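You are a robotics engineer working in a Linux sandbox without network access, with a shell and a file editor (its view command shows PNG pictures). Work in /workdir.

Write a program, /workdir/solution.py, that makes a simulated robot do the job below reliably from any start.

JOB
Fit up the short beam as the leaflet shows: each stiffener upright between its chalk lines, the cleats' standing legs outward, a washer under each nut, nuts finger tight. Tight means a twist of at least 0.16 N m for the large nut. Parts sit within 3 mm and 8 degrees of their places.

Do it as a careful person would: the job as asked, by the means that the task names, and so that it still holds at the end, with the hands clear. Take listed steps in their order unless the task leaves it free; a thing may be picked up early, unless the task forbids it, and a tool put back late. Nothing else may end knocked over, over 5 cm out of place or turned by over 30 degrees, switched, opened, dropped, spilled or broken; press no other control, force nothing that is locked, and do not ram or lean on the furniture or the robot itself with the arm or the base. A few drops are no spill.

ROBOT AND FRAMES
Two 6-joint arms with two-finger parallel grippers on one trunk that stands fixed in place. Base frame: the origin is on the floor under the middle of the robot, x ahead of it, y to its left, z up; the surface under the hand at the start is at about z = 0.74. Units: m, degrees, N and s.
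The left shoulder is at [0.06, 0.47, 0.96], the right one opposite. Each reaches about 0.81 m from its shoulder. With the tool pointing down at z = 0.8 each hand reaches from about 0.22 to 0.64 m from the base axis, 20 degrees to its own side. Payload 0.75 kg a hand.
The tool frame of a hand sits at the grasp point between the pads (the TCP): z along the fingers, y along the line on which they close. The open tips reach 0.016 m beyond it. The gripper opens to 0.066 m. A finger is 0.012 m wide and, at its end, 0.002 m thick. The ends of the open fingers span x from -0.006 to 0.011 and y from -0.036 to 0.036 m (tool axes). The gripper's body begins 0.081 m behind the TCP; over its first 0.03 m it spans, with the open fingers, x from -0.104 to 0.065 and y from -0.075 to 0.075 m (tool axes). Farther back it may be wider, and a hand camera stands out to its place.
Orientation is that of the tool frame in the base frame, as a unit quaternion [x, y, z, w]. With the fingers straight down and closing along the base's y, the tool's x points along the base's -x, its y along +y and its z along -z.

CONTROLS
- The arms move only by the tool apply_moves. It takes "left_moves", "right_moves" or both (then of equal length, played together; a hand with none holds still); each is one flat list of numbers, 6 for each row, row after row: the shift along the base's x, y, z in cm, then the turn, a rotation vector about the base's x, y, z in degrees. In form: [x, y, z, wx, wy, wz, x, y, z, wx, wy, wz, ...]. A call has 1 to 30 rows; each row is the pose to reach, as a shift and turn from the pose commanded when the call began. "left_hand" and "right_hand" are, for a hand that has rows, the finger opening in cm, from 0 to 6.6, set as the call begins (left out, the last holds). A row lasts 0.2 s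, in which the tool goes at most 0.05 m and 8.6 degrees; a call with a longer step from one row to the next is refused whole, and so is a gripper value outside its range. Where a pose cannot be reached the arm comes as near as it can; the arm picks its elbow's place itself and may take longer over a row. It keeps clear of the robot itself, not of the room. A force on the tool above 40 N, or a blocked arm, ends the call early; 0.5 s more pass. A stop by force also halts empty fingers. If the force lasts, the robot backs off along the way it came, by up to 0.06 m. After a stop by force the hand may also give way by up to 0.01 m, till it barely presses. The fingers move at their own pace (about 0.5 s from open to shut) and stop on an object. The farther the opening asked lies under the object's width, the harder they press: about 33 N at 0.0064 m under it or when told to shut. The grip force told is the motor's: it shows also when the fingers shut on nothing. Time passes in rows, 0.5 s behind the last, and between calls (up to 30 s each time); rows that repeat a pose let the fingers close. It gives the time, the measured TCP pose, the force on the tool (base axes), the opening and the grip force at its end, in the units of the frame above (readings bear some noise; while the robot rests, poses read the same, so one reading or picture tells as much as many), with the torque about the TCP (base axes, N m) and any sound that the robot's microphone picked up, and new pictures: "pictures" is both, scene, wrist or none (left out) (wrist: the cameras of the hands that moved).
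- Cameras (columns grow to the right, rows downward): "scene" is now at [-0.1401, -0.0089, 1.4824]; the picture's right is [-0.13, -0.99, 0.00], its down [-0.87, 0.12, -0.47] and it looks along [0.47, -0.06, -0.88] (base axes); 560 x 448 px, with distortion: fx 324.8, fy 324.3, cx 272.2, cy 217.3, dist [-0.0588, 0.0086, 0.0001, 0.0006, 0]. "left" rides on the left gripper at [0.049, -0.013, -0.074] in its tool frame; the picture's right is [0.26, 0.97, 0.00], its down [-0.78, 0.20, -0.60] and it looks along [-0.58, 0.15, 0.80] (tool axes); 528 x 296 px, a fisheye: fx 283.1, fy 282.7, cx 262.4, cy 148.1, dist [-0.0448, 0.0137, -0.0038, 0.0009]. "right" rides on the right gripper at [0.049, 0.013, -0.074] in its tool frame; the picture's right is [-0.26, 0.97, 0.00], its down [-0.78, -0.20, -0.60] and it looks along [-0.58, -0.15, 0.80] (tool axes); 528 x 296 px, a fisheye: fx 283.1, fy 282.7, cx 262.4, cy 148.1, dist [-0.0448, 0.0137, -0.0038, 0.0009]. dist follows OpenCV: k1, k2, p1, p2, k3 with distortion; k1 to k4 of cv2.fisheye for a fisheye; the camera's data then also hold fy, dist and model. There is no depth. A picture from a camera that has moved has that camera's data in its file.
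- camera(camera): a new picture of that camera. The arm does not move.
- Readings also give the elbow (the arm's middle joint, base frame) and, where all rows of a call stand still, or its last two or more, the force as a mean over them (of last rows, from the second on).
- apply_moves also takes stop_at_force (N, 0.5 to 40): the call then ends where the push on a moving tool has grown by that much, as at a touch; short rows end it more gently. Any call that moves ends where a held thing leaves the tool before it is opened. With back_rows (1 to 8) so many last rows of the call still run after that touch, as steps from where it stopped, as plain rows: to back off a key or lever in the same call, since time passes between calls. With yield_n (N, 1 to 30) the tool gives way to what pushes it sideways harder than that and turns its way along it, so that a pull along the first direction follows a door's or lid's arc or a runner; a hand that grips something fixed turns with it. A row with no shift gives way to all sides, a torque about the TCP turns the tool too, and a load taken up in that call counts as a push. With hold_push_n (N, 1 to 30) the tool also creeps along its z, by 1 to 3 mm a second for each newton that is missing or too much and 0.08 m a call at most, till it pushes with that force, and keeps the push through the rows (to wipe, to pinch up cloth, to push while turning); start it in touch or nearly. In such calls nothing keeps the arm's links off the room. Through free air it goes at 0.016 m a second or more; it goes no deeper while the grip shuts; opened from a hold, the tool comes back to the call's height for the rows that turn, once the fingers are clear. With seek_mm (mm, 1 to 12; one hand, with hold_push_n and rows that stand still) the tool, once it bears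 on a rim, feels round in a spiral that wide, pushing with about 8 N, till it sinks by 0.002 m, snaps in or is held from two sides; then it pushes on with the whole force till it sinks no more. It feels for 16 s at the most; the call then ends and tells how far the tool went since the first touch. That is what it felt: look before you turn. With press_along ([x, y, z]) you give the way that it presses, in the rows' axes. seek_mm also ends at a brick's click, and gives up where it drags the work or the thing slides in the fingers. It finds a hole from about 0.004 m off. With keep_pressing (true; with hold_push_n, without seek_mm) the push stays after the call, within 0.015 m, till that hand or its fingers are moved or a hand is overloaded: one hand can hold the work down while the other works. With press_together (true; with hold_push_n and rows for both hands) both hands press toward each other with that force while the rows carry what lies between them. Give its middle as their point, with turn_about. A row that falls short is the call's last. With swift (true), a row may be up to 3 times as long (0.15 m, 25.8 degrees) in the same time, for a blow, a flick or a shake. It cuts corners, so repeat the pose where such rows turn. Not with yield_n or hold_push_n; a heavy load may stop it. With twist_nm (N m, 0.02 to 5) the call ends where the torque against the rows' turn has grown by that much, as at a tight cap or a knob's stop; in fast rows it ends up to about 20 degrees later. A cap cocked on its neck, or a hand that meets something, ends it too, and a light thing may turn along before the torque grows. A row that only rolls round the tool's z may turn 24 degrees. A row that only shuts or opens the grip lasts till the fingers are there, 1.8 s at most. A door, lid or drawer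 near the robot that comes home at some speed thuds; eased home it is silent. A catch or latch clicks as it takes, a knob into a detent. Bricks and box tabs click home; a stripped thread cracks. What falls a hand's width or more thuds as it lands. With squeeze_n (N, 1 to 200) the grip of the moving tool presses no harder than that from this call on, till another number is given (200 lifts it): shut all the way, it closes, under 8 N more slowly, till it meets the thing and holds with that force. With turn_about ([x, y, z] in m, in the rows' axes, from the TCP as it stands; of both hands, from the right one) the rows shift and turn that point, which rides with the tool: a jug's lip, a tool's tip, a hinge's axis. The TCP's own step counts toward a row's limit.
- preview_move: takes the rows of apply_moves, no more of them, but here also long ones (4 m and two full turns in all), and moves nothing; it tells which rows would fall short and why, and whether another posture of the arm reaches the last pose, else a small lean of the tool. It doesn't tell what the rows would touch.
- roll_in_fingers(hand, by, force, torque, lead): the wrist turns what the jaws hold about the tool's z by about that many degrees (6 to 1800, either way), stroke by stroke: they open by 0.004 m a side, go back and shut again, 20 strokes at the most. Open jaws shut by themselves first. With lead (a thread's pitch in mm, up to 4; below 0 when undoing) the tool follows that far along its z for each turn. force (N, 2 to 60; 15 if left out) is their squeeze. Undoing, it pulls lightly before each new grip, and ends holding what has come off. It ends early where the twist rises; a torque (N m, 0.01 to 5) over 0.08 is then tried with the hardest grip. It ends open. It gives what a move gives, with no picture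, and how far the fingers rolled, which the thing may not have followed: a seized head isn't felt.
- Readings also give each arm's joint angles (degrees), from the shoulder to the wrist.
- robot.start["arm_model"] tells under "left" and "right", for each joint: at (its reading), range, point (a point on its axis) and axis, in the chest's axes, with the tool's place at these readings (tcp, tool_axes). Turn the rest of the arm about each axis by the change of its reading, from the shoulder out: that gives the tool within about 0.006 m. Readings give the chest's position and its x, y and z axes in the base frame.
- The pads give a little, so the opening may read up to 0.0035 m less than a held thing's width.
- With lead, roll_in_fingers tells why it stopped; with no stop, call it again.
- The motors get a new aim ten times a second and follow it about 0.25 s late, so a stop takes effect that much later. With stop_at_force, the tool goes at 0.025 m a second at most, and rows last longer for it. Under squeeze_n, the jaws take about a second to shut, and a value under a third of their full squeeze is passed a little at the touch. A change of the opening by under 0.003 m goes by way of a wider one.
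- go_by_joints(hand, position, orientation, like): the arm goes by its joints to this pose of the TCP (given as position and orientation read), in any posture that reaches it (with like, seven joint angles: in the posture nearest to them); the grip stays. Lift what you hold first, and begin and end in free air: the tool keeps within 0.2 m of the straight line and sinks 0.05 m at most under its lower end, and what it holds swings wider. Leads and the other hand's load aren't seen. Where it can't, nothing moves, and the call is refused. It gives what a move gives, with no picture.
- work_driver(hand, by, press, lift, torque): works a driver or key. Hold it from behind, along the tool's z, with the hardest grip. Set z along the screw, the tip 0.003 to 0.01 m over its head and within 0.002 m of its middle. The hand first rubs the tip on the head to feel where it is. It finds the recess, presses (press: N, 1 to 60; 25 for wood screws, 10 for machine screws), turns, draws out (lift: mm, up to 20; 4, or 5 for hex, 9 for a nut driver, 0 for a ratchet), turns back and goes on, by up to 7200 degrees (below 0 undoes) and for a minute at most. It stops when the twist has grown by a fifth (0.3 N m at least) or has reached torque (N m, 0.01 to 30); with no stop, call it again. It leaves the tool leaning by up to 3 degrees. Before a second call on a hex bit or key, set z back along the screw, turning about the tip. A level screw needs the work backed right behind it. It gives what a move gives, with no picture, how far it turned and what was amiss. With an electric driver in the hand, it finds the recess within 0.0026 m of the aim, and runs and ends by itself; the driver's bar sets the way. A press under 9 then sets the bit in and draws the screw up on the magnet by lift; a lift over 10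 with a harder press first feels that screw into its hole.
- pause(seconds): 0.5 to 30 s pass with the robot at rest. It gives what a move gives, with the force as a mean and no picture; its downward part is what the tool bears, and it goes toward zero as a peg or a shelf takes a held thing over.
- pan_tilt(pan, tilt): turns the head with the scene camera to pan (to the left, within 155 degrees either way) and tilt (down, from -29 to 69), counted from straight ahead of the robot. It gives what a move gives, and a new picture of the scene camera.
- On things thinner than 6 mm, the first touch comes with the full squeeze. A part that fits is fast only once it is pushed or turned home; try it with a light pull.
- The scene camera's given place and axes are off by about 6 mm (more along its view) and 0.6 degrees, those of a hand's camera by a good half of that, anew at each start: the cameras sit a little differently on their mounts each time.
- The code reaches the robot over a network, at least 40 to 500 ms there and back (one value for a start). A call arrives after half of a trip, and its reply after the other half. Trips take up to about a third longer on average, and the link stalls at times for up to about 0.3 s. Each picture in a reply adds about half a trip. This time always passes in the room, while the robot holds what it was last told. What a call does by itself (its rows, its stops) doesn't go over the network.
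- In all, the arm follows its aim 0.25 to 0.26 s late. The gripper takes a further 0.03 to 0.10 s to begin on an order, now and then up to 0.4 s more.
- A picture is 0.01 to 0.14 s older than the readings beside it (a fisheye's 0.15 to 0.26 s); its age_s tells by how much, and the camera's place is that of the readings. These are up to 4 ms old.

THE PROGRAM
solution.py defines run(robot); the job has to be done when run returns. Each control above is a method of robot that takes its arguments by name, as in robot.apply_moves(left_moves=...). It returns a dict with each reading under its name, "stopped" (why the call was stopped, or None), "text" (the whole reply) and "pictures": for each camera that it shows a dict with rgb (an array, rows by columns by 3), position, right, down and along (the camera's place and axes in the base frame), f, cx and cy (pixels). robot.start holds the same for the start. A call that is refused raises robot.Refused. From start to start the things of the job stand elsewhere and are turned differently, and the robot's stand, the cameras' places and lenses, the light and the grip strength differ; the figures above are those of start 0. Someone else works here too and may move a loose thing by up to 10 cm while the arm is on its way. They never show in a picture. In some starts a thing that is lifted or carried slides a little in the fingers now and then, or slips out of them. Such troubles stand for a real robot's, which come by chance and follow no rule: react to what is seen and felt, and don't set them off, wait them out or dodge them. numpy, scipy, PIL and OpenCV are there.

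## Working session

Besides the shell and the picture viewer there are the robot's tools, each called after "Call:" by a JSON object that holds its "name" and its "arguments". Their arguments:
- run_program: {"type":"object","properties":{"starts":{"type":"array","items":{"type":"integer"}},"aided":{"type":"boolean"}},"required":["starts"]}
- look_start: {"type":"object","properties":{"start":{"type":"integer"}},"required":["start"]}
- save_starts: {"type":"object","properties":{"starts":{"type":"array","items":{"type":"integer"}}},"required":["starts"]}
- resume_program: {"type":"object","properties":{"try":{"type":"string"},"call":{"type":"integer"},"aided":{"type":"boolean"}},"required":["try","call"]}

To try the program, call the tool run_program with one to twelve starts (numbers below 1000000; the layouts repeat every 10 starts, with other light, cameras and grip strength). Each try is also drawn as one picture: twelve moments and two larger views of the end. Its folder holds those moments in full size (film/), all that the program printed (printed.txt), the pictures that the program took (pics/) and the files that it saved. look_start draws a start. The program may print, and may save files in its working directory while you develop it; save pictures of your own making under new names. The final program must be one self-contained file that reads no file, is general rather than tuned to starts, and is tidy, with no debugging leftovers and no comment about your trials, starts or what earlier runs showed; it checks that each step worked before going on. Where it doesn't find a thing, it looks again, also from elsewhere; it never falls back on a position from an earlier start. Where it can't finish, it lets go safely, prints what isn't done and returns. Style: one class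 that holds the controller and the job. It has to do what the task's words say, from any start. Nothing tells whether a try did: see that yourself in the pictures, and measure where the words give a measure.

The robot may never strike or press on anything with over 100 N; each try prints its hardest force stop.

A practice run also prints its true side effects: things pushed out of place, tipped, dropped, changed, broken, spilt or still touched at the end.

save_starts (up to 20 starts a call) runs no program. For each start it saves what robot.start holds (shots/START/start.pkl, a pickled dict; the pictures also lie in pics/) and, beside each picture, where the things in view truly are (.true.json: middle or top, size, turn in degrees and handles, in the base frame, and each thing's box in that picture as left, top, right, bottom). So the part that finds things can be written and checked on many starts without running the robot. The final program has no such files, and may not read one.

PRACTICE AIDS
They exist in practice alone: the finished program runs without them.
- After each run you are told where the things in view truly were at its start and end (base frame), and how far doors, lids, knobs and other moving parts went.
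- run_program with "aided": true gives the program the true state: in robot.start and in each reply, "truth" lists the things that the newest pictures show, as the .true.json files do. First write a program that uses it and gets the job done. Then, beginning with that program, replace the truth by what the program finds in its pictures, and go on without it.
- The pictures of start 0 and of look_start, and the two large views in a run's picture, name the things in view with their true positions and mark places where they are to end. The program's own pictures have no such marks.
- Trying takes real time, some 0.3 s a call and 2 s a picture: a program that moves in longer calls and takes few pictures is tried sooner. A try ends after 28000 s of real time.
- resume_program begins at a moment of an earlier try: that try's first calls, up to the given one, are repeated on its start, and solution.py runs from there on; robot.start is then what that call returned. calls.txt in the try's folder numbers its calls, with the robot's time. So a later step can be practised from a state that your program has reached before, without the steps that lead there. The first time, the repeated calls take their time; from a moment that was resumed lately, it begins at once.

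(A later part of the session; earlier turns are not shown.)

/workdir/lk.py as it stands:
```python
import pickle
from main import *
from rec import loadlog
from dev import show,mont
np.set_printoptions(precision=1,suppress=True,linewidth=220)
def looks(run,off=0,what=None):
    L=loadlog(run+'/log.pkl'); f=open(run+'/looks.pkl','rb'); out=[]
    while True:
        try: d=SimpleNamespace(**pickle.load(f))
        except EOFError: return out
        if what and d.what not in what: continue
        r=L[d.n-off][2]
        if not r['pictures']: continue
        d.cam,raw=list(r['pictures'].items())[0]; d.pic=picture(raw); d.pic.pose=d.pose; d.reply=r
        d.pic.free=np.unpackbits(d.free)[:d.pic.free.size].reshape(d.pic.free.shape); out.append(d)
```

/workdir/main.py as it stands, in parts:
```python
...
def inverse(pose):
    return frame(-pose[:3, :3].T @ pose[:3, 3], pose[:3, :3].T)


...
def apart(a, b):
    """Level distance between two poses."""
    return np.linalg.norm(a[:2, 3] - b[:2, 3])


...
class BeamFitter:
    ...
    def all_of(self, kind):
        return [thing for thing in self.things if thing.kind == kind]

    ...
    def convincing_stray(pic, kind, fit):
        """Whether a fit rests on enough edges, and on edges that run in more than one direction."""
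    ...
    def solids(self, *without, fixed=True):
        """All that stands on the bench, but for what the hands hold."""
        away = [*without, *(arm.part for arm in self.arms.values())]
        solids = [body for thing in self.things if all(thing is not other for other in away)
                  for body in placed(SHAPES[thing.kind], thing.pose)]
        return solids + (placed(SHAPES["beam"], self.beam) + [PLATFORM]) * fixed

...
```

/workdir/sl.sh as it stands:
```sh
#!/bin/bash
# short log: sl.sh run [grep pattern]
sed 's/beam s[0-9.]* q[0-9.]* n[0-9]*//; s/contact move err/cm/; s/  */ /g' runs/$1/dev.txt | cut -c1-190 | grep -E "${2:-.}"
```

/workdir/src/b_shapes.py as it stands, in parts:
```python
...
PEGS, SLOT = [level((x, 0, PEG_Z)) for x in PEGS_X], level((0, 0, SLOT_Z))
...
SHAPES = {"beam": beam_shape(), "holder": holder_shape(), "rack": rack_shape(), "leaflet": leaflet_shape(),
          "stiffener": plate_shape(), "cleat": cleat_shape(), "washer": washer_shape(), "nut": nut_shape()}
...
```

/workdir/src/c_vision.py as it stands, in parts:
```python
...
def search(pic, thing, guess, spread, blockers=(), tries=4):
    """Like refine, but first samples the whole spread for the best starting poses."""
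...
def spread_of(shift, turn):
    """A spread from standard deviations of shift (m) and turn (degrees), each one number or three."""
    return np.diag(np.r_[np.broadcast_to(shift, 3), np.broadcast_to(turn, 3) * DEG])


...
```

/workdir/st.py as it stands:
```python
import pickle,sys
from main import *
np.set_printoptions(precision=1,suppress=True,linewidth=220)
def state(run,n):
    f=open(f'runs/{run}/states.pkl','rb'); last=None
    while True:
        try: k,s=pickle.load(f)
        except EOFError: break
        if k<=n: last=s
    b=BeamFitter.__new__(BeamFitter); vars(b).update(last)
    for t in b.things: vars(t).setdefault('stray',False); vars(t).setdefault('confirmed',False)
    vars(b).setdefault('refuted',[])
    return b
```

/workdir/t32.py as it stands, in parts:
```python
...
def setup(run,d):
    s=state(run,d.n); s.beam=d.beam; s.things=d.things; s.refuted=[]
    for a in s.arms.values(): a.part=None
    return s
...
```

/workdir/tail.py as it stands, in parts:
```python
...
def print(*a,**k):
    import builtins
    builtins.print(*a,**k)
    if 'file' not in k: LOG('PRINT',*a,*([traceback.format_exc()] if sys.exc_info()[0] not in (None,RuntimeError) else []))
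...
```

```bash
cd /workdir && cat src/c_vision.py
```

```text
# ---------------------------------------------------------------- pictures and edge fitting

def picture(data):
    u, _, v = np.linalg.svd(np.array([data["right"], data["down"], data["along"]], float).T)
    rgb = np.asarray(data["rgb"], np.float32)
    return SimpleNamespace(told=frame(data["position"], u @ v), pose=frame(data["position"], u @ v),
                           focal=np.array([data["f"], data.get("fy", data["f"])]),
                           centre=np.array([data["cx"], data["cy"]]), lens=np.array(data["dist"], float),
                           fisheye=data["model"] == "fisheye", rgb=cv2.GaussianBlur(rgb, (0, 0), 0.6),
                           free=np.ones(rgb.shape[:2], np.uint8))


def copied(pic):
    return SimpleNamespace(**{**vars(pic), "free": pic.free.copy()})


def project(pic, points):
    """Pixels of points that are given in the camera's frame."""
    x, y, z = np.moveaxis(np.atleast_2d(points), -1, 0)
    k = pic.lens
    if pic.fisheye:
        radius = np.hypot(x, y) + 1e-12
        angle = np.arctan2(radius, z)
        square = np.minimum(angle ** 2, 2.5)
        scale = angle * (1 + square * (k[0] + square * (k[1] + square * (k[2] + square * k[3])))) / radius
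        return np.stack([x * scale, y * scale], -1) * pic.focal + pic.centre
    x, y = x / np.maximum(z, 1e-3), y / np.maximum(z, 1e-3)
    square = np.minimum(x * x + y * y, 3)
    scale = 1 + square * (k[0] + square * (k[1] + square * k[4]))
    return np.stack([x * scale + 2 * k[2] * x * y + k[3] * (square + 2 * x * x),
                     y * scale + 2 * k[3] * x * y + k[2] * (square + 2 * y * y)], -1) * pic.focal + pic.centre


def pixels_of(pic, points):
    return project(pic, carry(inverse(pic.pose), points))


def points_at(pic, pixels, height):
    """Where the rays through these pixels meet a level plane."""
    matrix = np.array([[pic.focal[0], 0, pic.centre[0]], [0, pic.focal[1], pic.centre[1]], [0, 0, 1]])
    undistort = cv2.fisheye.undistortPoints if pic.fisheye else cv2.undistortPoints
    flat = undistort(np.atleast_2d(pixels).astype(float)[:, None], matrix, pic.lens)[:, 0]
    rays = np.c_[flat, np.ones(len(flat))] @ pic.pose[:3, :3].T
    return pic.pose[:3, 3] + rays * ((height - pic.pose[2, 3]) / np.minimum(rays[:, 2], -1e-3))[:, None]


def sample(image, pixels):
    pixels = pixels.astype(np.float32)
    return cv2.remap(image, pixels[..., 0], pixels[..., 1], cv2.INTER_LINEAR, borderMode=cv2.BORDER_REPLICATE)


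def in_view(pic, pixels, border=2):
    size = np.array(pic.free.shape[::-1])
    inside = ((pixels > border) & (pixels < size - 1 - border)).all(-1)
    index = np.where(inside[..., None], pixels + 0.5, 0).astype(int)
    return inside & (pic.free[index[..., 1], index[..., 0]] > 0)


def cover(pic, points, margin=2):
    """Marks the outline of a convex body, given in the camera's frame, as not to be looked at."""
    points = points[points[:, 2] > 0.002]
    if len(points) > 2:
        outline = cv2.convexHull(np.rint(project(pic, points)).astype(np.int32))
        cv2.fillConvexPoly(pic.free, outline, 0)
        cv2.polylines(pic.free, [outline], True, 0, 2 * margin + 1)


def cover_solids(pic, solids, margin=2):
    for body in solids:
        cover(pic, carry(inverse(pic.pose), wire(body, 0.02)), margin)


def hidden(solids, eye, points, shrink):
    result = np.zeros(len(points), bool)
    for planes in (body.planes for body in solids):
        slope = (points - eye) @ planes[:, :3].T
        cross = -(planes[:, :3] @ eye + planes[:, 3] + shrink) / np.where(np.abs(slope) < 1e-12, 1e-12, slope)
        result |= np.where(slope < 0, cross, 0).max(1) < np.minimum(np.where(slope >= 0, cross, 1).min(1), 1)
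    return result


def facing_edges(thing, eye):
    """The edge samples that the thing itself does not hide from an eye in its frame."""
    tables = [thing.edges]
    for foot, top, radius in thing.posts:
        axis = (top - foot) / np.linalg.norm(top - foot)
        out = eye - foot - axis * ((eye - foot) @ axis)
        share = radius / np.linalg.norm(out)
        if share < 0.7:
            for side in (-1, 1):
                offset = share * (out * share + side * np.cross(axis, out) * np.sqrt(1 - share ** 2))
                tables.append(line(foot + offset, top + offset))
    edges = np.vstack(tables)
    return edges[~hidden(thing.solids, eye, edges[:, :3], 0.0003)]


def seen_edges(pic, thing, pose, blockers):
    edges = facing_edges(thing, (inverse(pose) @ pic.pose)[:3, 3])
    points = carry(pose, edges[:, :3])
    ahead = (points - pic.pose[:3, 3]) @ pic.pose[:3, 2] > 0.01
    return edges[ahead & in_view(pic, pixels_of(pic, points)) & ~hidden(blockers, pic.pose[:3, 3], points, 0.0002)]


def linearise(pic, pose, edges):
    """Pixels, normals and weights of edge samples, and how a twist of the thing moves them across."""
    view = inverse(pic.pose) @ pose
    points = carry(view, edges[:, :3])
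    pixels = project(pic, points)
    slope = np.stack([(project(pic, points + 1e-5 * view[:3, i]) - pixels) / 1e-5 for i in range(3)], 2)
    along = np.einsum("nij,nj->ni", slope, edges[:, 3:6])
    length = np.linalg.norm(along, axis=1) + 1e-9
    normals = np.c_[-along[:, 1], along[:, 0]] / length[:, None]
    across = np.einsum("ni,nij->nj", normals, slope)
    return pixels, normals, edges[:, 7] * np.minimum(length / 5, 1), np.c_[across, np.cross(edges[:, :3], across)]


def edge_peaks(pic, pixels, normals, bright, reach):
    """For each pixel step across each sample: the exact offset of an edge there, and how sure it is."""
    track = pixels[:, None] + np.arange(-reach - 3, reach + 4.0)[None, :, None] * normals[:, None]
    aside = 1.2 * np.c_[normals[:, 1], -normals[:, 0]][:, None]
    colour = sum(sample(pic.rgb, track + k * aside) for k in (-1, 0, 1)) / 3
    step = np.sqrt((((colour[:, 3:-1] - colour[:, 1:-3]) / 2) ** 2).mean(2))
    light = colour[..., 1:].mean(2)
    ridge = np.maximum(2 * light[:, 2:-2] - light[:, :-4] - light[:, 4:], 0) / 4
    strength = np.where(bright[:, None] > 0, ridge, step)
    before, here, after = strength[:, :-2], strength[:, 1:-1], strength[:, 2:]
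    known = in_view(pic, track[:, 3:-3], 0)
    peak = (here > before) & (here >= after) & (here > 1.5) & known
    offset = np.arange(-reach, reach + 1) + peak * 0.5 * (before - after) / np.minimum(before - 2 * here + after, -1e-6)
    return offset, peak * np.minimum(here / 10, 1) ** 0.7, known


def refine(pic, thing, guess, spread, blockers=(), start=None, reaches=(6, 3, 3)):
    """Fits a thing's pose to the picture. The columns of spread are its likely twists from the guess."""
    state = np.zeros(spread.shape[1]) if start is None else start
    for reach in reaches:
        pose = guess @ twist(spread @ state)
        edges = seen_edges(pic, thing, pose, blockers)
        if len(edges) < 6:
            return None
        pixels, normals, weight, slope = linearise(pic, pose, edges)
        offset, sure, _ = edge_peaks(pic, pixels, normals, edges[:, 6], reach)
        effect, step, each = slope @ spread, np.zeros_like(state), np.arange(len(edges))
        for scale in np.geomspace(max(reach / 2, 1), max(reach / 6, 0.6), 5):
            match = sure / (1 + ((offset - (effect @ step)[:, None]) / scale) ** 2) ** 2
            best = each, match.argmax(1)
            trust = weight * match[best] / max(scale, 0.7) ** 2
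            step = np.linalg.solve((effect.T * trust) @ effect + np.eye(len(state)),
                                   effect.T @ (trust * offset[best]) - state)
        state = state + step
    miss = offset[best] - effect @ step
    score = weight @ (sure[best] * np.exp(-0.5 * (miss / 0.8) ** 2))
    return SimpleNamespace(pose=guess @ twist(spread @ state), state=state, info=(slope.T * trust) @ slope,
                           size=weight.sum(), value=score - 0.5 * state @ state, quality=score / weight.sum(),
                           share=weight @ ((np.abs(miss) < 1.2) & (sure[best] > 0)) / weight.sum())


def search(pic, thing, guess, spread, blockers=(), tries=4):
    """Like refine, but first samples the whole spread for the best starting poses."""
    edges = seen_edges(pic, thing, guess, blockers)
    if len(edges) < 6:
        return None
    pixels, normals, weight, slope = linearise(pic, guess, edges)
    effect = slope @ spread
    _, gains, ways = np.linalg.svd(effect * np.sqrt(weight / weight.sum())[:, None], full_matrices=False)
    reach = int(np.clip(3 * np.linalg.norm(effect, axis=1).max(), 4, 70))
    _, sure, known = edge_peaks(pic, pixels, normals, edges[:, 6], reach)
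    reward = np.where(known, 3.2 * cv2.GaussianBlur(sure.astype(np.float32), (9, 1), 1.3), 0.15)

    def ranked(states):
        index = np.clip(np.rint(states @ effect.T + reach), 0, 2 * reach).astype(int)
        return states[np.argsort(0.5 * (states ** 2).sum(1) - reward[np.arange(len(edges)), index] @ weight)]

    random = np.random.default_rng(0)
    states = np.r_[np.zeros((1, len(gains))), random.normal(size=(3000, len(gains))) * 1.2 * (gains > 1)] @ ways
    for jitter in (2, 1, 0.5):
        kept = ranked(states)[:60]
        noise = random.normal(size=(25 * len(kept), len(gains))) * np.minimum(jitter / (gains + 1e-9), 0.5)
        states = np.r_[kept, np.repeat(kept, 25, 0) + noise @ ways]
    states, fits = ranked(states), []
    while len(states) and len(fits) < tries:
        fits.append(refine(pic, thing, guess, spread, blockers, states[0], (5, 3, 3)))
        states = states[((states - states[0]) @ effect.T) ** 2 @ weight > 6 * weight.sum()]
    return max(filter(None, fits), key=lambda fit: fit.value, default=None)


def spread_of(shift, turn):
    """A spread from standard deviations of shift (m) and turn (degrees), each one number or three."""
    return np.diag(np.r_[np.broadcast_to(shift, 3), np.broadcast_to(turn, 3) * DEG])


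def edge_field(pic):
    """The edges' directions as doubled angles, so that blurring keeps them; nothing where the picture is covered."""
    gx, gy = (cv2.Sobel(pic.rgb, cv2.CV_32F, *way, scale=1 / 8) for way in ((1, 0), (0, 1)))
    xx, yy, xy = (gx * gx).mean(2), (gy * gy).mean(2), (gx * gy).mean(2)
    return np.dstack([xx - yy, 2 * xy]) * (pic.free / (xx + yy + 9))[..., None]


def doubled(normals, weight):
    """What the edge field at these samples is multiplied with for their mean match."""
    x, y = normals.T
    return (np.c_[x * x - y * y, 2 * x * y] * weight[:, None]).ravel() / weight.sum()


def hunt(pic, field, thing, centre, yaws, half):
    """Tries a thing all over a level square round a pose, at each further yaw. Gives (match, pose), best first."""
    distance = np.linalg.norm(centre[:3, 3] - pic.pose[:3, 3])
    step = max(np.ptp(thing.edges[:, :2]) / 50, 1.3 * distance / pic.focal[0], half / 14)
    blur = 0.55 * step * pic.focal[0] / distance
    field = cv2.GaussianBlur(field, (0, 0), blur) * np.hypot(blur, 1)
    shifts = np.array(list(product(np.arange(-(half // step), half // step + 1) * step, repeat=2)), np.float32)
    results = []
    for yaw in yaws:
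        pose = frame(centre[:3, 3], rot_z(yaw) @ centre[:3, :3])
        edges = facing_edges(thing, (inverse(pose) @ pic.pose)[:3, 3])
        edges = edges[::len(edges) // 90 + 1]
        pixels, normals, weight, _ = linearise(pic, pose, edges)
        points = carry(pose, edges[:, :3])
        slope = np.array([(pixels_of(pic, points + 0.001 * way) - pixels).ravel() / 0.001 for way in np.eye(3)[:2]])
        track = (shifts @ slope.astype(np.float32)).reshape(len(shifts), -1, 2) + pixels.astype(np.float32)
        seen = cv2.remap(field, track, None, cv2.INTER_LINEAR).reshape(len(shifts), -1)
        match = seen @ doubled(normals, weight)
        results.append((match.max(), shifted(pose, np.r_[shifts[match.argmax()], 0])))
    return sorted(results, key=lambda result: -result[0])


def yaws_of(kind, within=180):
    """The turns to try for a thing, close enough that one of them fits its outline."""
    span = min(PERIOD[kind], 2 * within)
    count = int(np.ceil(span / (10 if kind in ("cleat", "washer", "nut") else 5)))
    return (np.arange(count) - count // 2) * span / count * DEG


def polish(pic, thing, pose, blockers=(), height=0.0006):
    """Refines a resting thing's pose from what hunt found."""
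    spread = np.kron(np.eye(2), pose[:3, :3].T) @ spread_of((0.002, 0.002, height), (0.2, 0.2, 3))
    return search(pic, thing, pose, spread, blockers, tries=2)


def tones(pic, beam):
    """The picture's colours as multiples of the bench's colour."""
    pixels = np.argwhere(pic.free[::4, ::4])[:, ::-1] * 4
    points = points_at(pic, pixels, beam[2, 3] - BEARER)
    near = (np.linalg.norm(points - beam[:3, 3], axis=1) < 0.5) & (np.abs(points[:, 0] - beam[0, 3]) < 0.22)
    colours = pic.rgb[pixels[near, 1], pixels[near, 0]] if near.sum() > 50 else pic.rgb.reshape(-1, 3)
    return pic.rgb / np.maximum(np.median(colours, 0), 1)


def find_bench(pic, beam):
    """The room over the bench as a solid: it spans the large plain patches of the bench's colour."""
    tone = tones(pic, beam)
    plain = (np.abs(tone - 1).max(2) < 0.35) & (np.ptp(tone, axis=2) < 0.15) & (pic.free > 0)
    plain &= np.linalg.norm(edge_field(pic), axis=2) < 0.45
    _, labels, stats, centres = cv2.connectedComponentsWithStats(cv2.erode(plain.astype(np.uint8), np.ones((3, 3))), 4)
    height = beam[2, 3] - BEARER
    areas = stats[:, 4] * (np.abs(points_at(pic, centres, height) - beam[:3, 3]) < (0.3, 0.5, 1)).all(1)
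    large = np.isin(labels, 1 + np.flatnonzero(areas[1:] > 0.3 * areas[1:].max()))
    points = points_at(pic, np.argwhere(cv2.dilate(large.astype(np.uint8), np.ones((5, 5))))[:, ::-1], height)
    points[:, 0] = np.minimum(points[:, 0], FARTHEST)
    return hull(np.r_[points, points + 0.2 * UP])


def keep_to(pic, area):
    """Marks all but the floor of a solid as not to be looked at."""
    points = points_at(pic, np.argwhere(pic.free >= 0)[:, ::-1], area.low[2]) + 0.01 * UP
    pic.free &= (depth_in(area, points) > 0).reshape(pic.free.shape)


def find_fixture(pic, kind, beam, cell=0.003):
    """The fit of the pale strip on the bench that is most like the rack, or like a full holder; or None."""
    floor = beam[2, 3] - BEARER
    grid = np.dstack(np.broadcast_arrays(np.arange(0.15, 0.9, cell)[:, None], np.arange(-0.7, 0.7, cell), floor))
    pixels = pixels_of(pic, grid + 0.004 * UP)
    light = sample(tones(pic, beam).mean(2), pixels)
    ratio = light / np.maximum(cv2.morphologyEx(light, cv2.MORPH_OPEN, np.ones((21, 21))), 0.9)
    pale = np.clip((ratio - 1.15) / 0.3, 0, 1) * in_view(pic, pixels)
    size, offsets, found = SHAPES[kind].edges[:, :2].max(0), cell * (np.indices((87, 87)).T - 43)[..., ::-1], []
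    for yaw in np.arange(-90, 90, 3) * DEG:
        beyond = (np.abs(offsets @ rot_z(yaw)[:2, :2]) - size).max(2)
        inside, round_it = beyond < 0, (beyond > 0.003) & (beyond < 0.012)
        match = cv2.filter2D(pale, -1, inside / inside.sum() - round_it / round_it.sum())
        found.append((match.max(), level(grid.reshape(-1, 3)[match.argmax()], yaw)))
    match, pose = max(found, key=lambda result: result[0])
    fit = search(pic, SHAPES[kind], pose, spread_of((0.003, 0.004, 0.0005), (0.1, 0.1, 1.5)))
    return fit if fit and fit.share > 0.55 and (match > 0.55 if kind == "rack" else 0.13 < match < 0.62) else None


def scan(pic, kind, beam, area):
    """Fits of a part that stands on the bench within an area (a solid), best first. A nut must be dark."""
    thing, dark = SHAPES[kind], tones(pic, beam).mean(2) < (0.62 if kind == "nut" else np.inf)
    field = edge_field(pic) * cv2.dilate(dark.astype(np.uint8) * pic.free, np.ones((9, 9)))[..., None]
    size, tall = np.ptp(thing.edges[:, :2]), thing.edges[:, 2].max()
    pixels = np.argwhere(np.linalg.norm(field, axis=2) > 0.5)[:, ::-1]
    points = points_at(pic, pixels, beam[2, 3] - BEARER + tall / 2) if len(pixels) else np.zeros((0, 3))
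    points = points[depth_in(area, points) > 0]
    half, found = np.clip(size / 3, 0.012, 0.035), []
    cells, counts = np.unique(np.rint(points[:, :2] / (1.5 * half)), axis=0, return_counts=True)
    for cell, count in sorted(zip(cells.tolist(), counts), key=lambda item: -item[1])[:80]:
        centre = np.r_[np.array(cell) * 1.5 * half, beam[2, 3] - BEARER]
        if count > 0.4 * half * pic.focal[0] / np.linalg.norm(centre - pic.pose[:3, 3]):
            found += hunt(pic, field, thing, level(centre), yaws_of(kind), half)[:3]
    starts = []
    for _, pose in sorted(found, key=lambda result: -result[0]):
        if len(starts) < 24 and sum(apart(pose, other) < size / 3 for other in starts) < 3:
            starts.append(pose)
    fits = (polish(pic, thing, pose) for pose in starts)
    return sorted(filter(None, fits), key=lambda fit: -fit.value)


def darkness(pic, beam, pose):
    """The brightness of a nut's top against the bench's."""
    top = pixels_of(pic, carry(pose, ring((0, 0, NUT_TALL), 0.01)[:, :3]))
    return np.median(sample(tones(pic, beam).mean(2), top[None]))


def contrast(pic, pose):
    """The brightness of a nut against what lies round it."""
    corners = pixels_of(pic, carry(pose, SHAPES["nut"].solids[0].corners))
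    middle, light, masks = corners.mean(0), pic.rgb.mean(2), []
    for scale in (0.9, 1.2, 1.7):
        outline = cv2.convexHull(np.rint(middle + scale * (corners - middle)).astype(np.int32))
        masks.append(cv2.fillConvexPoly(np.zeros_like(pic.free), outline, 1) * pic.free > 0)
    inner, outer = light[masks[0]], light[masks[2] & ~masks[1]]
    return np.median(inner) / max(np.percentile(outer, 70), 1) if min(len(inner), len(outer)) > 4 else np.inf


def cells_of(points):
    """The cells of a ground map under these points."""
    return np.clip(np.rint((points[..., :2] + (0, 0.8)) / 0.002), 0, (499, 799)).astype(np.int32)


def ground_map(solids, floor):
    """The heights on which a falling part comes to rest, all over the workplace; and those for a part that slides
    over the bench, and so may get beneath the beam."""
    heights = np.full((2, 500, 800), floor, np.float32)
    for body in sorted(solids, key=lambda body: body.high[2]):
        for layer in heights[:1 + (body.low[2] < floor + 0.008)]:
            cv2.fillConvexPoly(layer, cv2.convexHull(cells_of(body.corners)[:, ::-1].copy()), float(body.high[2]))
    return heights


def lifts_to_ground(ground, kind, pose, shifts):
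    """For each level shift of a part, how far it must rise to rest on the ground. Its rim may overlap a little."""
    points = carry(pose, filling(kind))
    points[:, :2] += 0.12 * (points.mean(0) - points)[:, :2]
    cells = (cells_of(points) @ (800, 1))[None] + (np.rint(shifts / 0.002).astype(int) @ (800, 1))[:, None]
    sliding = points[:, 2].min() < ground[0, 0, 0] + 0.03 and lies_evenly(kind, pose, 0.5 * DEG)
    return (ground[int(sliding)].take(cells, mode="clip") - points[:, 2].astype(np.float32)).max(1)


def grounded(ground, kind, pose):
    return shifted(pose, lifts_to_ground(ground, kind, pose, np.zeros((1, 2)))[0] * UP)


def mask_edges(pic, thing, pose, blockers):
    """Marks the edges of a known thing as not to be looked at."""
    edges = seen_edges(pic, thing, pose, blockers)
    ends = [np.rint(pixels_of(pic, carry(pose, edges[:, :3] + k * edges[:, 3:6]))) for k in (-0.5, 0.5)]
    cv2.polylines(pic.free, np.stack(ends, 1).astype(np.int32), False, 0, 3 if pic.fisheye else 2)


def is_propped(ground, kind, pose):
    """Whether a part can rest askew like this: on more than an even floor, with its weight between its supports."""
    points = carry(grounded(ground, kind, pose), filling(kind))
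    nearby = cv2.dilate(ground[0], np.ones((5, 5)))[tuple(cells_of(points).T)]
    touching = points[:, 2] < nearby + 0.004
    if not touching.any() or np.ptp(nearby[touching]) < 0.002:
        return False
    supports = cv2.convexHull(points[touching, :2].astype(np.float32))
    return cv2.pointPolygonTest(supports, points[:, :2].mean(0), True) > -0.003


def attitudes(kind, leaning):
    """The ways in which a fallen part may be turned, lying evenly or else leaning."""
    rings = ((18, 8), (38, 12), (58, 12)) if kind == "washer" else ((19, 8), (34, 4))
    leans = [rot_z(way) @ rot_x(lean * DEG) @ rot_z(-way) for lean, count in rings
             for way in np.arange(count) * 2 * np.pi / count]
    for index, rest in enumerate(RESTS[kind][:1 if leaning and kind == "nut" else None]):
        span = 180 if kind == "nut" and index else PERIOD[kind]
        for lean, yaw in product(leans if leaning else [np.eye(3)], np.arange(0, span, 15 - 5 * (kind == "stiffener"))):
            yield rot_z(yaw * DEG) @ lean @ rest


def hunt_fallen(pic, field, kind, ground, centre, half, leaning):
    """Like hunt, for a part that has fallen on the ground about a point, in any attitude."""
    thing, middle, distance = SHAPES[kind], filling(kind).mean(0), np.linalg.norm(centre - pic.pose[:3, 3])
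    step = max(1.3 * distance / pic.focal[0], half / 11)
    blur = 0.55 * step * pic.focal[0] / distance
    field = cv2.GaussianBlur(field, (0, 0), blur) * np.hypot(blur, 1)
    shifts, results = np.array(list(product(np.arange(-(half // step), half // step + 1) * step, repeat=2))), []
    for axes in attitudes(kind, leaning):
        pose = frame(centre - axes @ middle, axes)
        moves = np.c_[shifts, lifts_to_ground(ground, kind, pose, shifts)]
        moves = moves[moves[:, 2] > moves[:, 2].min() + 0.001] if leaning else moves
        if len(moves):
            edges = facing_edges(thing, (inverse(pose) @ pic.pose)[:3, 3])
            edges = edges[::len(edges) // 60 + 1]
            _, normals, weight, _ = linearise(pic, pose, edges)
            track = pixels_of(pic, carry(pose, edges[:, :3]) + moves[:, None]).astype(np.float32)
            seen = cv2.remap(field, track, None, cv2.INTER_LINEAR).reshape(len(moves), -1)
            match = seen @ doubled(normals, weight)
            results.append((match.max(), shifted(pose, moves[match.argmax()])))
    return results


def polish_fallen(pic, kind, pose, ground, blockers):
    """Refines a fallen part's pose: lying evenly in one of its rests, or askew if that can be and fits far better."""
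    thing, middle = SHAPES[kind], frame(filling(kind).mean(0))
    askew, fits = search(pic, thing, pose, spread_of(0.0035, 7), blockers, tries=3), []
    for start in (pose, askew.pose) if askew else ():
        up = start[:3, :3] @ RESTS[kind][rest_of(kind, start)][2]
        if up[2] > 0.85:
            evened = moved(start @ middle, np.r_[0, 0, 0, np.cross(up, UP) / np.sinc(np.arccos(min(up[2], 1)) / np.pi)])
            flips = [np.eye(3), rot_x(np.pi)][:1 + (kind == "stiffener" and rest_of(kind, start) > 0)]
            fits += [polish(pic, thing, grounded(ground, kind, evened @ frame(axes=flip) @ inverse(middle)), blockers)
                     for flip in flips]
    even = max(filter(None, fits), key=lambda fit: fit.value, default=None)
    if askew and (not even or askew.value > even.value + 0.08 * askew.size):
        height = (askew.pose - grounded(ground, kind, askew.pose))[2, 3]
        if abs(height) < 0.012 and is_propped(ground, kind, askew.pose):
            return askew
    return even


def rummage(pic, kind, ground, area, blockers, leaning):
    """Fits of a fallen part within an area (a solid), wherever the picture has unexplained edges; best first."""
    field, size = edge_field(pic), np.ptp(SHAPES[kind].edges[:, :2])
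    pixels, floor = np.argwhere(np.linalg.norm(field, axis=2) > 0.5)[:, ::-1], ground.min()
    half, places, found = np.clip(size / 2.3, 0.014, 0.05), [], []
    heights = (floor, floor + BEARER + WEB_TOP)[leaning and not KINDS[kind].mass:]
    for height in heights if len(pixels) else ():
        points = points_at(pic, pixels, height + size / 8)
        points = points[(depth_in(area, points) > 0) & (abs(ground[0][tuple(cells_of(points).T)] - height) < 0.04)]
        for cell, count in zip(*np.unique(np.rint(points[:, :2] / (1.4 * half)), axis=0, return_counts=True)):
            centre = np.r_[cell * 1.4 * half, height + size / 8]
            places.append((count * np.linalg.norm(centre - pic.pose[:3, 3]) / (half * pic.focal[0]), centre))
    for density, centre in sorted(places, key=lambda place: -place[0])[:int(0.02 / half ** 2)]:
        if density > 0.6:
            found += hunt_fallen(pic, field, kind, ground, centre, half, leaning)
    starts = []
    for _, pose in sorted(found, key=lambda result: -result[0]):
        if len(starts) < 20 and sum(apart(pose, other) < size / 4 for other in starts) < size / 0.014:
            starts.append(pose)
    fits = (polish_fallen(pic, kind, pose, ground, blockers) for pose in starts)
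    return sorted(filter(None, fits), key=lambda fit: -fit.value)


def find_leaflet(pic, beam):
    thing = SHAPES["leaflet"]
    found = hunt(pic, edge_field(pic), thing, shifted(beam, (0.23, 0, -BEARER)), yaws_of("leaflet", 30), 0.18)
    fits = [search(pic, thing, pose, spread_of((0.012, 0.012, 0.0005), (0.05, 0.05, 3))) for _, pose in found[:3]]
    return max((fit for fit in fits if fit and fit.share > 0.8), key=lambda fit: fit.value, default=None)


def find_beam(pic):
    """The beam's fit in a scene picture: it is the largest red patch within the arms' reach."""
    red, green, blue = np.moveaxis(pic.rgb, 2, 0)
    mask = ((red > 1.4 * green) & (green > 0.85 * blue) & (red > 50)).astype(np.uint8)
    mask = cv2.morphologyEx(cv2.morphologyEx(mask, cv2.MORPH_CLOSE, np.ones((3, 3))), cv2.MORPH_OPEN, np.ones((7, 7)))
    _, _, stats, centres = cv2.connectedComponentsWithStats(mask)
    patches = [(area, point) for area, point in zip(stats[1:, 4], points_at(pic, centres, BENCH_Z + 0.06)[1:])
               if 0.25 < point[0] < 0.85 and abs(point[1]) < 0.5]
    if not patches:
        return None
    x, y, _ = max(patches, key=lambda patch: patch[0])[1]
    found = hunt(pic, edge_field(pic), SHAPES["beam"], level((x, y, BENCH_Z + BEARER)), yaws_of("beam"), 0.04)
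    fits = [search(pic, SHAPES["beam"], pose, spread_of((0.008, 0.008, 0.001), (0.1, 0.1, 2))) for _, pose in found[:2]]
    return max((fit for fit in fits if fit and fit.share > 0.6), key=lambda fit: fit.value, default=None)
```

```bash
cd /workdir && cat t32.py | head -30; cat > t37.py <<'EOF'
# stiffener back in its holder: true against empty slots
from t32 import *
import glob
for run in sys.argv[1:]:
    out=[]
    for d in looks('runs/'+run,0,['see','held','notice_stiffener','notice_cleat','notice_nut']):
        if not d.pic.fisheye: continue
        s=setup(run,d)
        for holder in s.all_of('holder'):
            pose=holder.pose@SLOT
            if np.linalg.norm((pose-d.pic.pose)[:3,3])<0.35:
                part=[p for p in s.all_of('stiffener') if apart(p.pose,pose)<0.02]
                if d.what=='held' and d.kind=='stiffener': continue
                f=search(d.pic,SHAPES['stiffener'],pose,spread_of((0.002,0.002,0.0005),(0.2,0.2,0.7)),s.solids(*part))
                aside=(inverse(pose)@d.pic.pose)[:3,3]*1000
                if f and f.size>15: out.append((round(f.share,2),round(f.quality,2),int(f.size),bool(part),s.convincing_stray(d.pic,'stiffener',f),d.n,d.what[:3],aside.astype(int).tolist()))
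    print(run)
    for o in sorted(out,reverse=True)[:12]: print('  ',*o)
EOF
OMP_NUM_THREADS=1 python3 t37.py 030_start65 026_start608 030_start77 030_start64
```

```text
# replay of identify: t32.py run call
from lk import *
from st import state
import time,sys
def setup(run,d):
    s=state(run,d.n); s.beam=d.beam; s.things=d.things; s.refuted=[]
    for a in s.arms.values(): a.part=None
    return s
def rel(s,p): return f"{(inverse(s.beam)@p)[:3,3]*1000} y{yaw_of(p)/DEG:.0f} L{lean_of(p)/DEG:.0f}"
def fs(f): return f"s{f.share:.2f} q{f.quality:.2f} n{f.size:.0f} v{f.value:.0f}" if f else 'none'
if __name__=='__main__':
  for a in sys.argv[1:]:
    run,n=a.split(':'); n=int(n)
    Ls=[d for d in looks('runs/'+run,0,['see']) if n-3<=d.n<=n][-2:]; d=Ls[-1]; s=setup(run,d)
    part=min(s.all_of(d.kind),key=lambda p:apart(p.pose,d.guess)); kind=part.kind
    s.dropped=part.pose[:3,3]
    for d in Ls:
        v=s.unexplained(d.pic,kind,part); f=search(v,SHAPES[kind],part.pose,spread_of(0.002,1),s.solids(part)); print(d.n,'believed',fs(f),f and s.convincing_stray(v,kind,f))
        m=middle_of(kind,part.pose); r=np.array([1,1,4])*(0.06 if KINDS[kind].mass else 0.025)
        for f in rummage(v,kind,s.ground(part),box(m-r,m+r),s.solids(part),False)[:3]: print('    r',rel(s,f.pose),fs(f),s.convincing_stray(v,kind,f))
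    t=time.process_time(); print(s.identify([d.pic for d in Ls],part),rel(s,part.pose),time.process_time()-t)
030_start65
   0.98 0.93 79 True True 61 not [-61, -13, 254]
   0.98 0.92 59 True True 55 not [112, -5, 258]
   0.98 0.86 75 False True 38 not [44, 4, 259]
   0.97 0.77 71 True True 56 not [106, 58, 256]
   0.96 0.86 68 False True 40 not [-129, 8, 260]
   0.96 0.81 36 True False 62 not [-60, 51, 255]
   0.95 0.59 77 True False 19 see [-95, -12, 108]
   0.94 0.83 77 False True 39 not [41, -57, 262]
   0.86 0.64 80 False True 29 not [2, -13, 259]
   0.57 0.4 67 True False 18 see [-114, -14, 148]
026_start608
   0.98 0.92 80 True True 68 not [-59, -15, 253]
   0.95 0.72 50 False False 49 not [45, -108, 254]
   0.92 0.78 82 False True 40 not [49, 10, 255]
   0.92 0.57 63 True False 18 see [-128, -17, 123]
   0.86 0.51 71 True False 19 see [-105, -13, 91]
   0.85 0.39 47 True False 70 not [-64, 99, 258]
   0.83 0.68 68 False False 59 not [-130, 13, 255]
   0.74 0.45 46 True False 66 not [112, 111, 255]
   0.6 0.48 79 True False 64 not [82, 49, 244]
   0.47 0.47 51 False False 50 see [26, -163, 230]
   0.25 0.19 48 False False 51 see [-35, -260, 196]
   0.25 0.19 48 False False 51 not [-35, -260, 196]
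030_start77
   0.98 0.79 73 False True 113 not [104, -12, 256]
   0.97 0.57 79 True False 19 see [-35, -13, 135]
   0.95 0.8 89 False True 114 see [25, -17, 242]
   0.93 0.53 81 True False 20 see [-44, -11, 135]
   0.89 0.73 98 False True 115 see [1, 91, 208]
   0.87 0.63 67 True False 90 see [-126, 20, 126]
   0.84 0.59 72 True False 91 see [-100, 11, 92]
   0.75 0.57 32 False False 116 see [-92, -4, 78]
   0.64 0.48 65 True False 18 see [-59, 1, 174]
   0.52 0.41 64 False False 200 see [51, -37, 118]
   0.51 0.43 36 False False 799 not [101, 126, 255]
   0.37 0.32 15 False False 163 see [-265, 34, 105]
030_start64
   0.95 0.69 71 True False 19 see [-101, -13, 98]
   0.95 0.61 63 True False 18 see [-123, -18, 132]
   0.84 0.55 73 True False 37 see [-107, 10, 98]
   0.84 0.5 62 True False 36 see [-127, 14, 132]
   0.79 0.73 57 False False 156 see [147, -78, 176]
   0.73 0.61 16 False False 426 see [-8, -11, 155]
   0.51 0.49 32 False False 427 see [53, 0, 119]
   0.5 0.49 38 False False 90 see [-108, 59, 117]
   0.48 0.48 36 False False 85 hel [-87, 60, 102]
   0.46 0.45 63 False False 92 see [63, 92, 135]
   0.41 0.41 19 False False 609 see [231, 49, 141]
   0.41 0.4 71 False False 121 see [10, -88, 137]
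```

```bash
cd /workdir && ./sl.sh 030_start77 | sed -n 1,75p | cut -c1-150 | grep -v " cm " ; cat ovm.py
```

```text
5/5s survey le[892 -96] ra[417 59] wa[418 140] wa[417 86] wa[417 32] wa[416 -22] ho[ 442 -393] st[ 442 -393] ho[450 299] st[450 299] nu[472 -1] nu[ 37
10/34s arm left True [598.5 -55.3 751.9] [ 0.4 -0.2 0.3 -2. -2.5 1.7] [2. 0.5 4.3]
16/59s arm right True [599.9 -53.6 752.1] [-1.2 -0.3 -0. 2.6 -0.5 1.8] [-0.9 -1.3 5.1]
17/63s PLAN stiffener [-134.4 349.9 -9. ] y-91 -> 0 relay left c6.0 t0 h-91>-90 1s
18/69s see True s0.78 q0.65 n118 [-144.9 334.6 -10. ] y-90 moved [-10.5 -15.2 -1. ] true [0.45, 0.295] z0.743 y-90 t0
18/69s PLAN stiffener [-144.9 334.6 -10. ] y-90 -> 0 relay left c6.0 t0 h-90>-90 1s
19/73s see True s0.98 q0.73 n156 [-144.4 343.3 -10. ] y-90 moved [0.5 8.6 0. ] beam nofit true [0.45, 0.295] z0.743 y-90 t0
19/73s PLAN stiffener [-144.4 343.3 -10. ] y-90 -> 0 relay left c6.0 t0 h-91>-90 1s
20/78s see True s0.97 q0.69 n157 [-144.5 343.3 -9.9] y-90 moved [-0.1 0.1 0.1] beam nofit true [0.45, 0.295] z0.743 y-90 t0
23/83s grasp w 0.0079 22.3 off [-0.1 -1.3 0. ]
24/88s held [ 0.1 0.2 -0.2] [-0.1 0.1 -0. ] beam nofit at [-232.3 100.5 13.9] y-90 lean0.3 true [0.362, 0.054] z0.765 y-90 t0
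29/95s see True s0.99 q0.68 n113 [-230.1 100.9 -12.6] y-90 moved [ 0.8 -0.9 -0.6] beam nofit true [0.363, 0.055] z0.74 y-90 t0
29/95s PLAN stiffener [-230.1 100.9 -12.6] y-90 -> 0 seat right c3.4 t50 h90>-0 2s
31/109s see True s0.78 q0.52 n87 [-229. 105.8 -13.5] y-90 moved [ 1.2 4.8 -0.9] beam nofit true [0.363, 0.055] z0.74 y-90 t0
32/110s see True s0.87 q0.53 n87 [-228.8 109.1 -14.6] y-89 moved [ 0.2 3.4 -1.1] beam nofit true [0.363, 0.055] z0.74 y-90 t0
32/110s PLAN stiffener [-228.8 109.1 -14.6] y-89 -> 0 seat right c3.3 t50 h90>-0 2s
33/116s see True s0.82 q0.53 n86 [-228.7 108. -14.5] y-89 moved [ 0.1 -1.2 0. ] beam nofit true [0.363, 0.055] z0.74 y-90 t0
36/121s grasp w 0.0078 22.0 off [-0.6 -0.5 -0.2]
37/126s held [ 0.9 0. -0.8] [-0.4 0.2 -0.1] at [-3.2 43.3 97.3] y18 lean0.7 true [0.591, -0.008] z0.849 y-162 t1
38/128s held [ 0. -0. 0.] [0. 0. 0.1] at [ 0.1 45.7 88.8] y18 lean0.4 true [0.595, -0.006] z0.841 y-162 t1
47/143s seated False [-0. 42.8 43.7] y-1 lean0.0 true [0.594, -0.008] z0.795 y179 t0
PRINT Trouble: the stiffener is not on its seat
47/143s PLAN stiffener [-0. 42.8 43.7] y-1 -> 0 seat right c4.3 t50 h-1>-1 0s
48/146s see True s0.97 q0.76 n80 [-0.5 42.8 43.8] y-1 moved [-0.4 0. 0.2] true [0.594, -0.008] z0.795 y179 t0
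53/153s grasp w 0.0076 22.3 off [ 0.4 0.8 -0.2]
72/181s seated False [-0.1 48.3 43.7] y-0 lean0.0 true [0.596, -0.002] z0.795 y-180 t0
PRINT Trouble: the stiffener is not on its seat
72/181s PLAN stiffener [-0.1 48.3 43.7] y-0 -> 0 seat right c4.4 t50 h-1>-1 0s
73/184s see True s0.94 q0.79 n77 [-0.5 48.4 43.9] y-0 moved [-0.4 0. 0.1] true [0.596, -0.002] z0.795 y-180 t0
76/189s grasp w 0.0078 22.4 off [-0.6 -0.3 -0.1]
89/206s seated True [ 0.3 44.8 43.8] y-1 lean0.0 true [0.596, -0.006] z0.795 y180 t0
89/206s PLAN stiffener [-148.1 -342.6 -9. ] y88 -> 1 seat right c1.9 t33 h87>-1 0s
90/213s see True s0.92 q0.74 n118 [-144.3 -339.7 -10.3] y90 moved [ 3.8 2.9 -1.3] true [0.45, -0.395] z0.743 y-90 t0
91/215s see True s0.90 q0.73 n119 [-143.9 -339.9 -9.4] y90 moved [ 0.3 -0.3 1. ] true [0.45, -0.395] z0.743 y-90 t0
96/223s grasp w 0.0077 21.8 off [ 0.9 -0.3 0.1]
 !97 stopped in row 16 (right hand): the held thing left the tool; the commanded pose is now the measured one heard: thud
PRINT Trouble: the right arm's move ended early: stopped in row 16 (right hand): the held thing left the tool; the commanded pose is now the measured 
102/235s notice stiffener []
104/256s survey le[ 903 -107] ra[431 57] wa[434 138] wa[432 84] wa[430 30] wa[429 -24] ho[ 452 -393] ho[458 290] nu[485 -4] nu[ 383 -106] nu[ 539 -301
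105/269s notice stiffener []
107/293s notice stiffener [('stiffener', '[146.9 383.4 -6.1] y115')]
108/300s see False nofit [146.9 383.4 -6.1] y115 moved [0. 0. 0.] true [0.596, -0.006] z0.795 y180 t0
109/304s see False nofit [146.9 383.4 -6.1] y115 moved [0. 0. 0.] true [0.596, -0.006] z0.795 y180 t0
109/304s notice stiffener []
109/304s CONFIRM stiffener [146.9 383.4 -6.1] y115 -> False [146.9 383.4 -6.1] y115 true [0.596, -0.006] z0.795 y180 t0 32s
import sys,cv2,glob,numpy as np
# ovm.py run:call ... -> v/a.png (overlay pictures of the dev logger)
ims=[]
for a in sys.argv[1:]:
    r,n=a.split(':'); f=sorted(glob.glob(f'runs/{r}/ov/{int(n):04d}_*'),key=lambda f:'see' not in f)[0]
    im=cv2.imread(f); im=cv2.resize(im,(660,int(660*im.shape[0]/im.shape[1]))); cv2.putText(im,r[9:]+' '+f.split('/')[-1],(5,18),0,0.55,(0,255,255),2); ims.append(im[:372])
ims+=[ims[0]*0]*(len(ims)%2); h=min(i.shape[0] for i in ims)
cv2.imwrite('v/a.png',np.vstack([np.hstack([j[:h] for j in ims[i:i+2]]) for i in range(0,len(ims),2)]))
```

```bash
cd /workdir && ./sl.sh 030_start77 | sed -n 75,135p | cut -c1-150 | grep -v " cm " ; python3 ovm.py 030_start77:102 030_start77:113 030_start77:115 026_start608:49 030_start65:29 030_start65:39
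```

```text
109/304s CONFIRM stiffener [146.9 383.4 -6.1] y115 -> False [146.9 383.4 -6.1] y115 true [0.596, -0.006] z0.795 y180 t0 32s
111/344s notice stiffener []
112/361s notice stiffener []
113/380s notice stiffener [('stiffener', '[-113.4 -322.3 -12.3] y84')]
114/387s see False nofit [-113.4 -322.3 -12.3] y84 moved [0. 0. 0.] beam nofit true [0.482, -0.374] z0.74 y-96 t0
115/390s see False nofit [-113.4 -322.3 -12.3] y84 moved [0. 0. 0.] true [0.482, -0.374] z0.74 y-96 t0
115/390s CONFIRM stiffener [-113.4 -322.3 -12.3] y84 -> True [-113.6 -323. -12.7] y84 true [0.482, -0.374] z0.74 y-96 t0 24s
115/390s PLAN stiffener [-113.6 -323. -12.7] y84 -> 1 seat right c1.3 t43 h83>-1 0s
116/419s see True nofit [-112. -321.6 -12.1] y84 moved [1.6 1.5 0.6] true [0.482, -0.374] z0.74 y-96 t0
119/424s grasp w 0.0075 22.0 off [-0.8 0.2 -0.1]
120/430s held [ 0.2 -0. -0.3] [ 0. 0.6 -0. ] at [ -0.9 -44.6 102.3] y18 lean0.5 true [0.594, -0.096] z0.854 y-162 t1
121/432s held [-0.2 0. -0. ] [ 0. -0.2 -0.1] at [ -0. -44.1 87.7] y18 lean0.1 true [0.594, -0.095] z0.839 y-162 t0
142/462s seated True [ -0.1 -44.6 43.8] y-1 lean0.0 true [0.595, -0.095] z0.795 y180 t0
142/462s PLAN cleat [131. 353.3 -12. ] y-159 -> 0 drag left c6.9 t35 h-69>-69 0s
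144/473s see False s0.34 q0.29 n187 [131. 353.3 -12. ] y-159 moved [0. 0. 0.] beam nofit true [0.701, 0.363] z0.74 y36 t0
145/478s see False s0.39 q0.34 n202 [131. 353.3 -12. ] y-159 moved [0. 0. 0.] true [0.701, 0.368] z0.74 y35 t0
146/482s see False s0.43 q0.36 n186 [131. 353.3 -12. ] y-159 moved [0. 0. 0.] true [0.701, 0.368] z0.74 y35 t0
146/482s CONFIRM cleat [131. 353.3 -12. ] y-159 -> True [105.1 418.8 -11.3] y35 true [0.701, 0.368] z0.74 y35 t0 9s
146/482s PLAN cleat [105.1 418.8 -11.3] y35 -> 0 drag left c6.1 t35 h-55>-55 0s
147/496s see True nofit [104.9 420. -11.8] y35 moved [-0.2 1.3 -0.6] beam nofit true [0.701, 0.368] z0.74 y35 t0
150/501s grasp w 0.0061 21.9 off [ 0.1 0.7 -0.2]
154/509s see True s0.86 q0.65 n178 [-11.7 418.9 -12.5] y36 moved [-0. -1.1 -1.4] beam nofit true [0.584, 0.369] z0.74 y36 t0
154/509s PLAN cleat [-11.7 418.9 -12.5] y36 -> 0 drag left c2.9 t15 h-54>-54 0s
155/514s see True s0.92 q0.69 n163 [-11.4 419.2 -12.9] y36 moved [ 0.2 0.3 -0.4] beam nofit true [0.584, 0.369] z0.74 y36 t0
158/518s grasp w 0.006 22.0 off [ 0.6 -0.5 -0.1]
162/528s see True s0.90 q0.70 n159 [-72.2 519.9 -12.9] y37 moved [-1.1 -0.4 -2. ] beam nofit true [0.524, 0.469] z0.74 y37 t0
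162/528s PLAN cleat [-72.2 519.9 -12.9] y37 -> 0 seat left c1.1 t30 h-54>-0 0s
163/532s see True s0.89 q0.62 n166 [-72.3 519.8 -12.8] y37 moved [-0.1 -0. 0. ] beam nofit true [0.524, 0.469] z0.74 y37 t0
166/536s grasp w 0.0056 22.0 off [-0.4 -0.8 -0.3]
167/542s held [ 0.6 0.1 -1. ] [0.1 0.3 0.1] at [ -1.9 160.8 99.1] y90 lean0.6 true [0.593, 0.11] z0.85 y90 t1
168/544s held [ 0.1 0.1 -0.2] [-0.1 -0.2 0. ] beam nofit at [ -0.2 161.9 73.7] y90 lean0.1 true [0.595, 0.111] z0.826 y90 t0
176/556s seated True [ 0.4 161.7 44.1] y90 lean0.0 true [0.596, 0.111] z0.795 y90 t0
176/556s PLAN cleat [ 98.9 -343.1 -12. ] y111 -> 1 drag right c4.2 t15 h20>20 0s
178/566s see True s0.94 q0.79 n186 [ 105.5 -341.4 -10.6] y112 moved [6.6 1.7 1.4] true [0.699, -0.393] z0.74 y112 t0
179/569s see True s0.95 q0.68 n202 [ 105.5 -341.3 -9.6] y112 moved [-0. 0.1 1. ] beam nofit true [0.699, -0.393] z0.74 y112 t0
183/574s grasp w 0.0059 22.0 off [ 0.8 0.2 -0.1]
187/583s see True s0.89 q0.66 n200 [ -20.2 -345.4 -11.7] y112 moved [-0.4 -0.7 0.9] true [0.575, -0.396] z0.74 y112 t0
187/583s PLAN cleat [ -20.2 -345.4 -11.7] y112 -> 1 relay right c2.9 t25 h21>120 1s
188/588s see True s0.93 q0.67 n212 [ -20. -345.6 -11.8] y112 moved [ 0.2 -0.3 -0.1] beam nofit true [0.575, -0.396] z0.74 y112 t0
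192/594s grasp w 0.0058 21.8 off [ 0.2 -0.2 0.1]
193/599s held [1.7 0.2 4.3] [-0.6 0.8 0.2] beam nofit at [ -45.8 -346.4 6.9] y-149 lean1.3 true [0.547, -0.398] z0.757 y-149 t1
```

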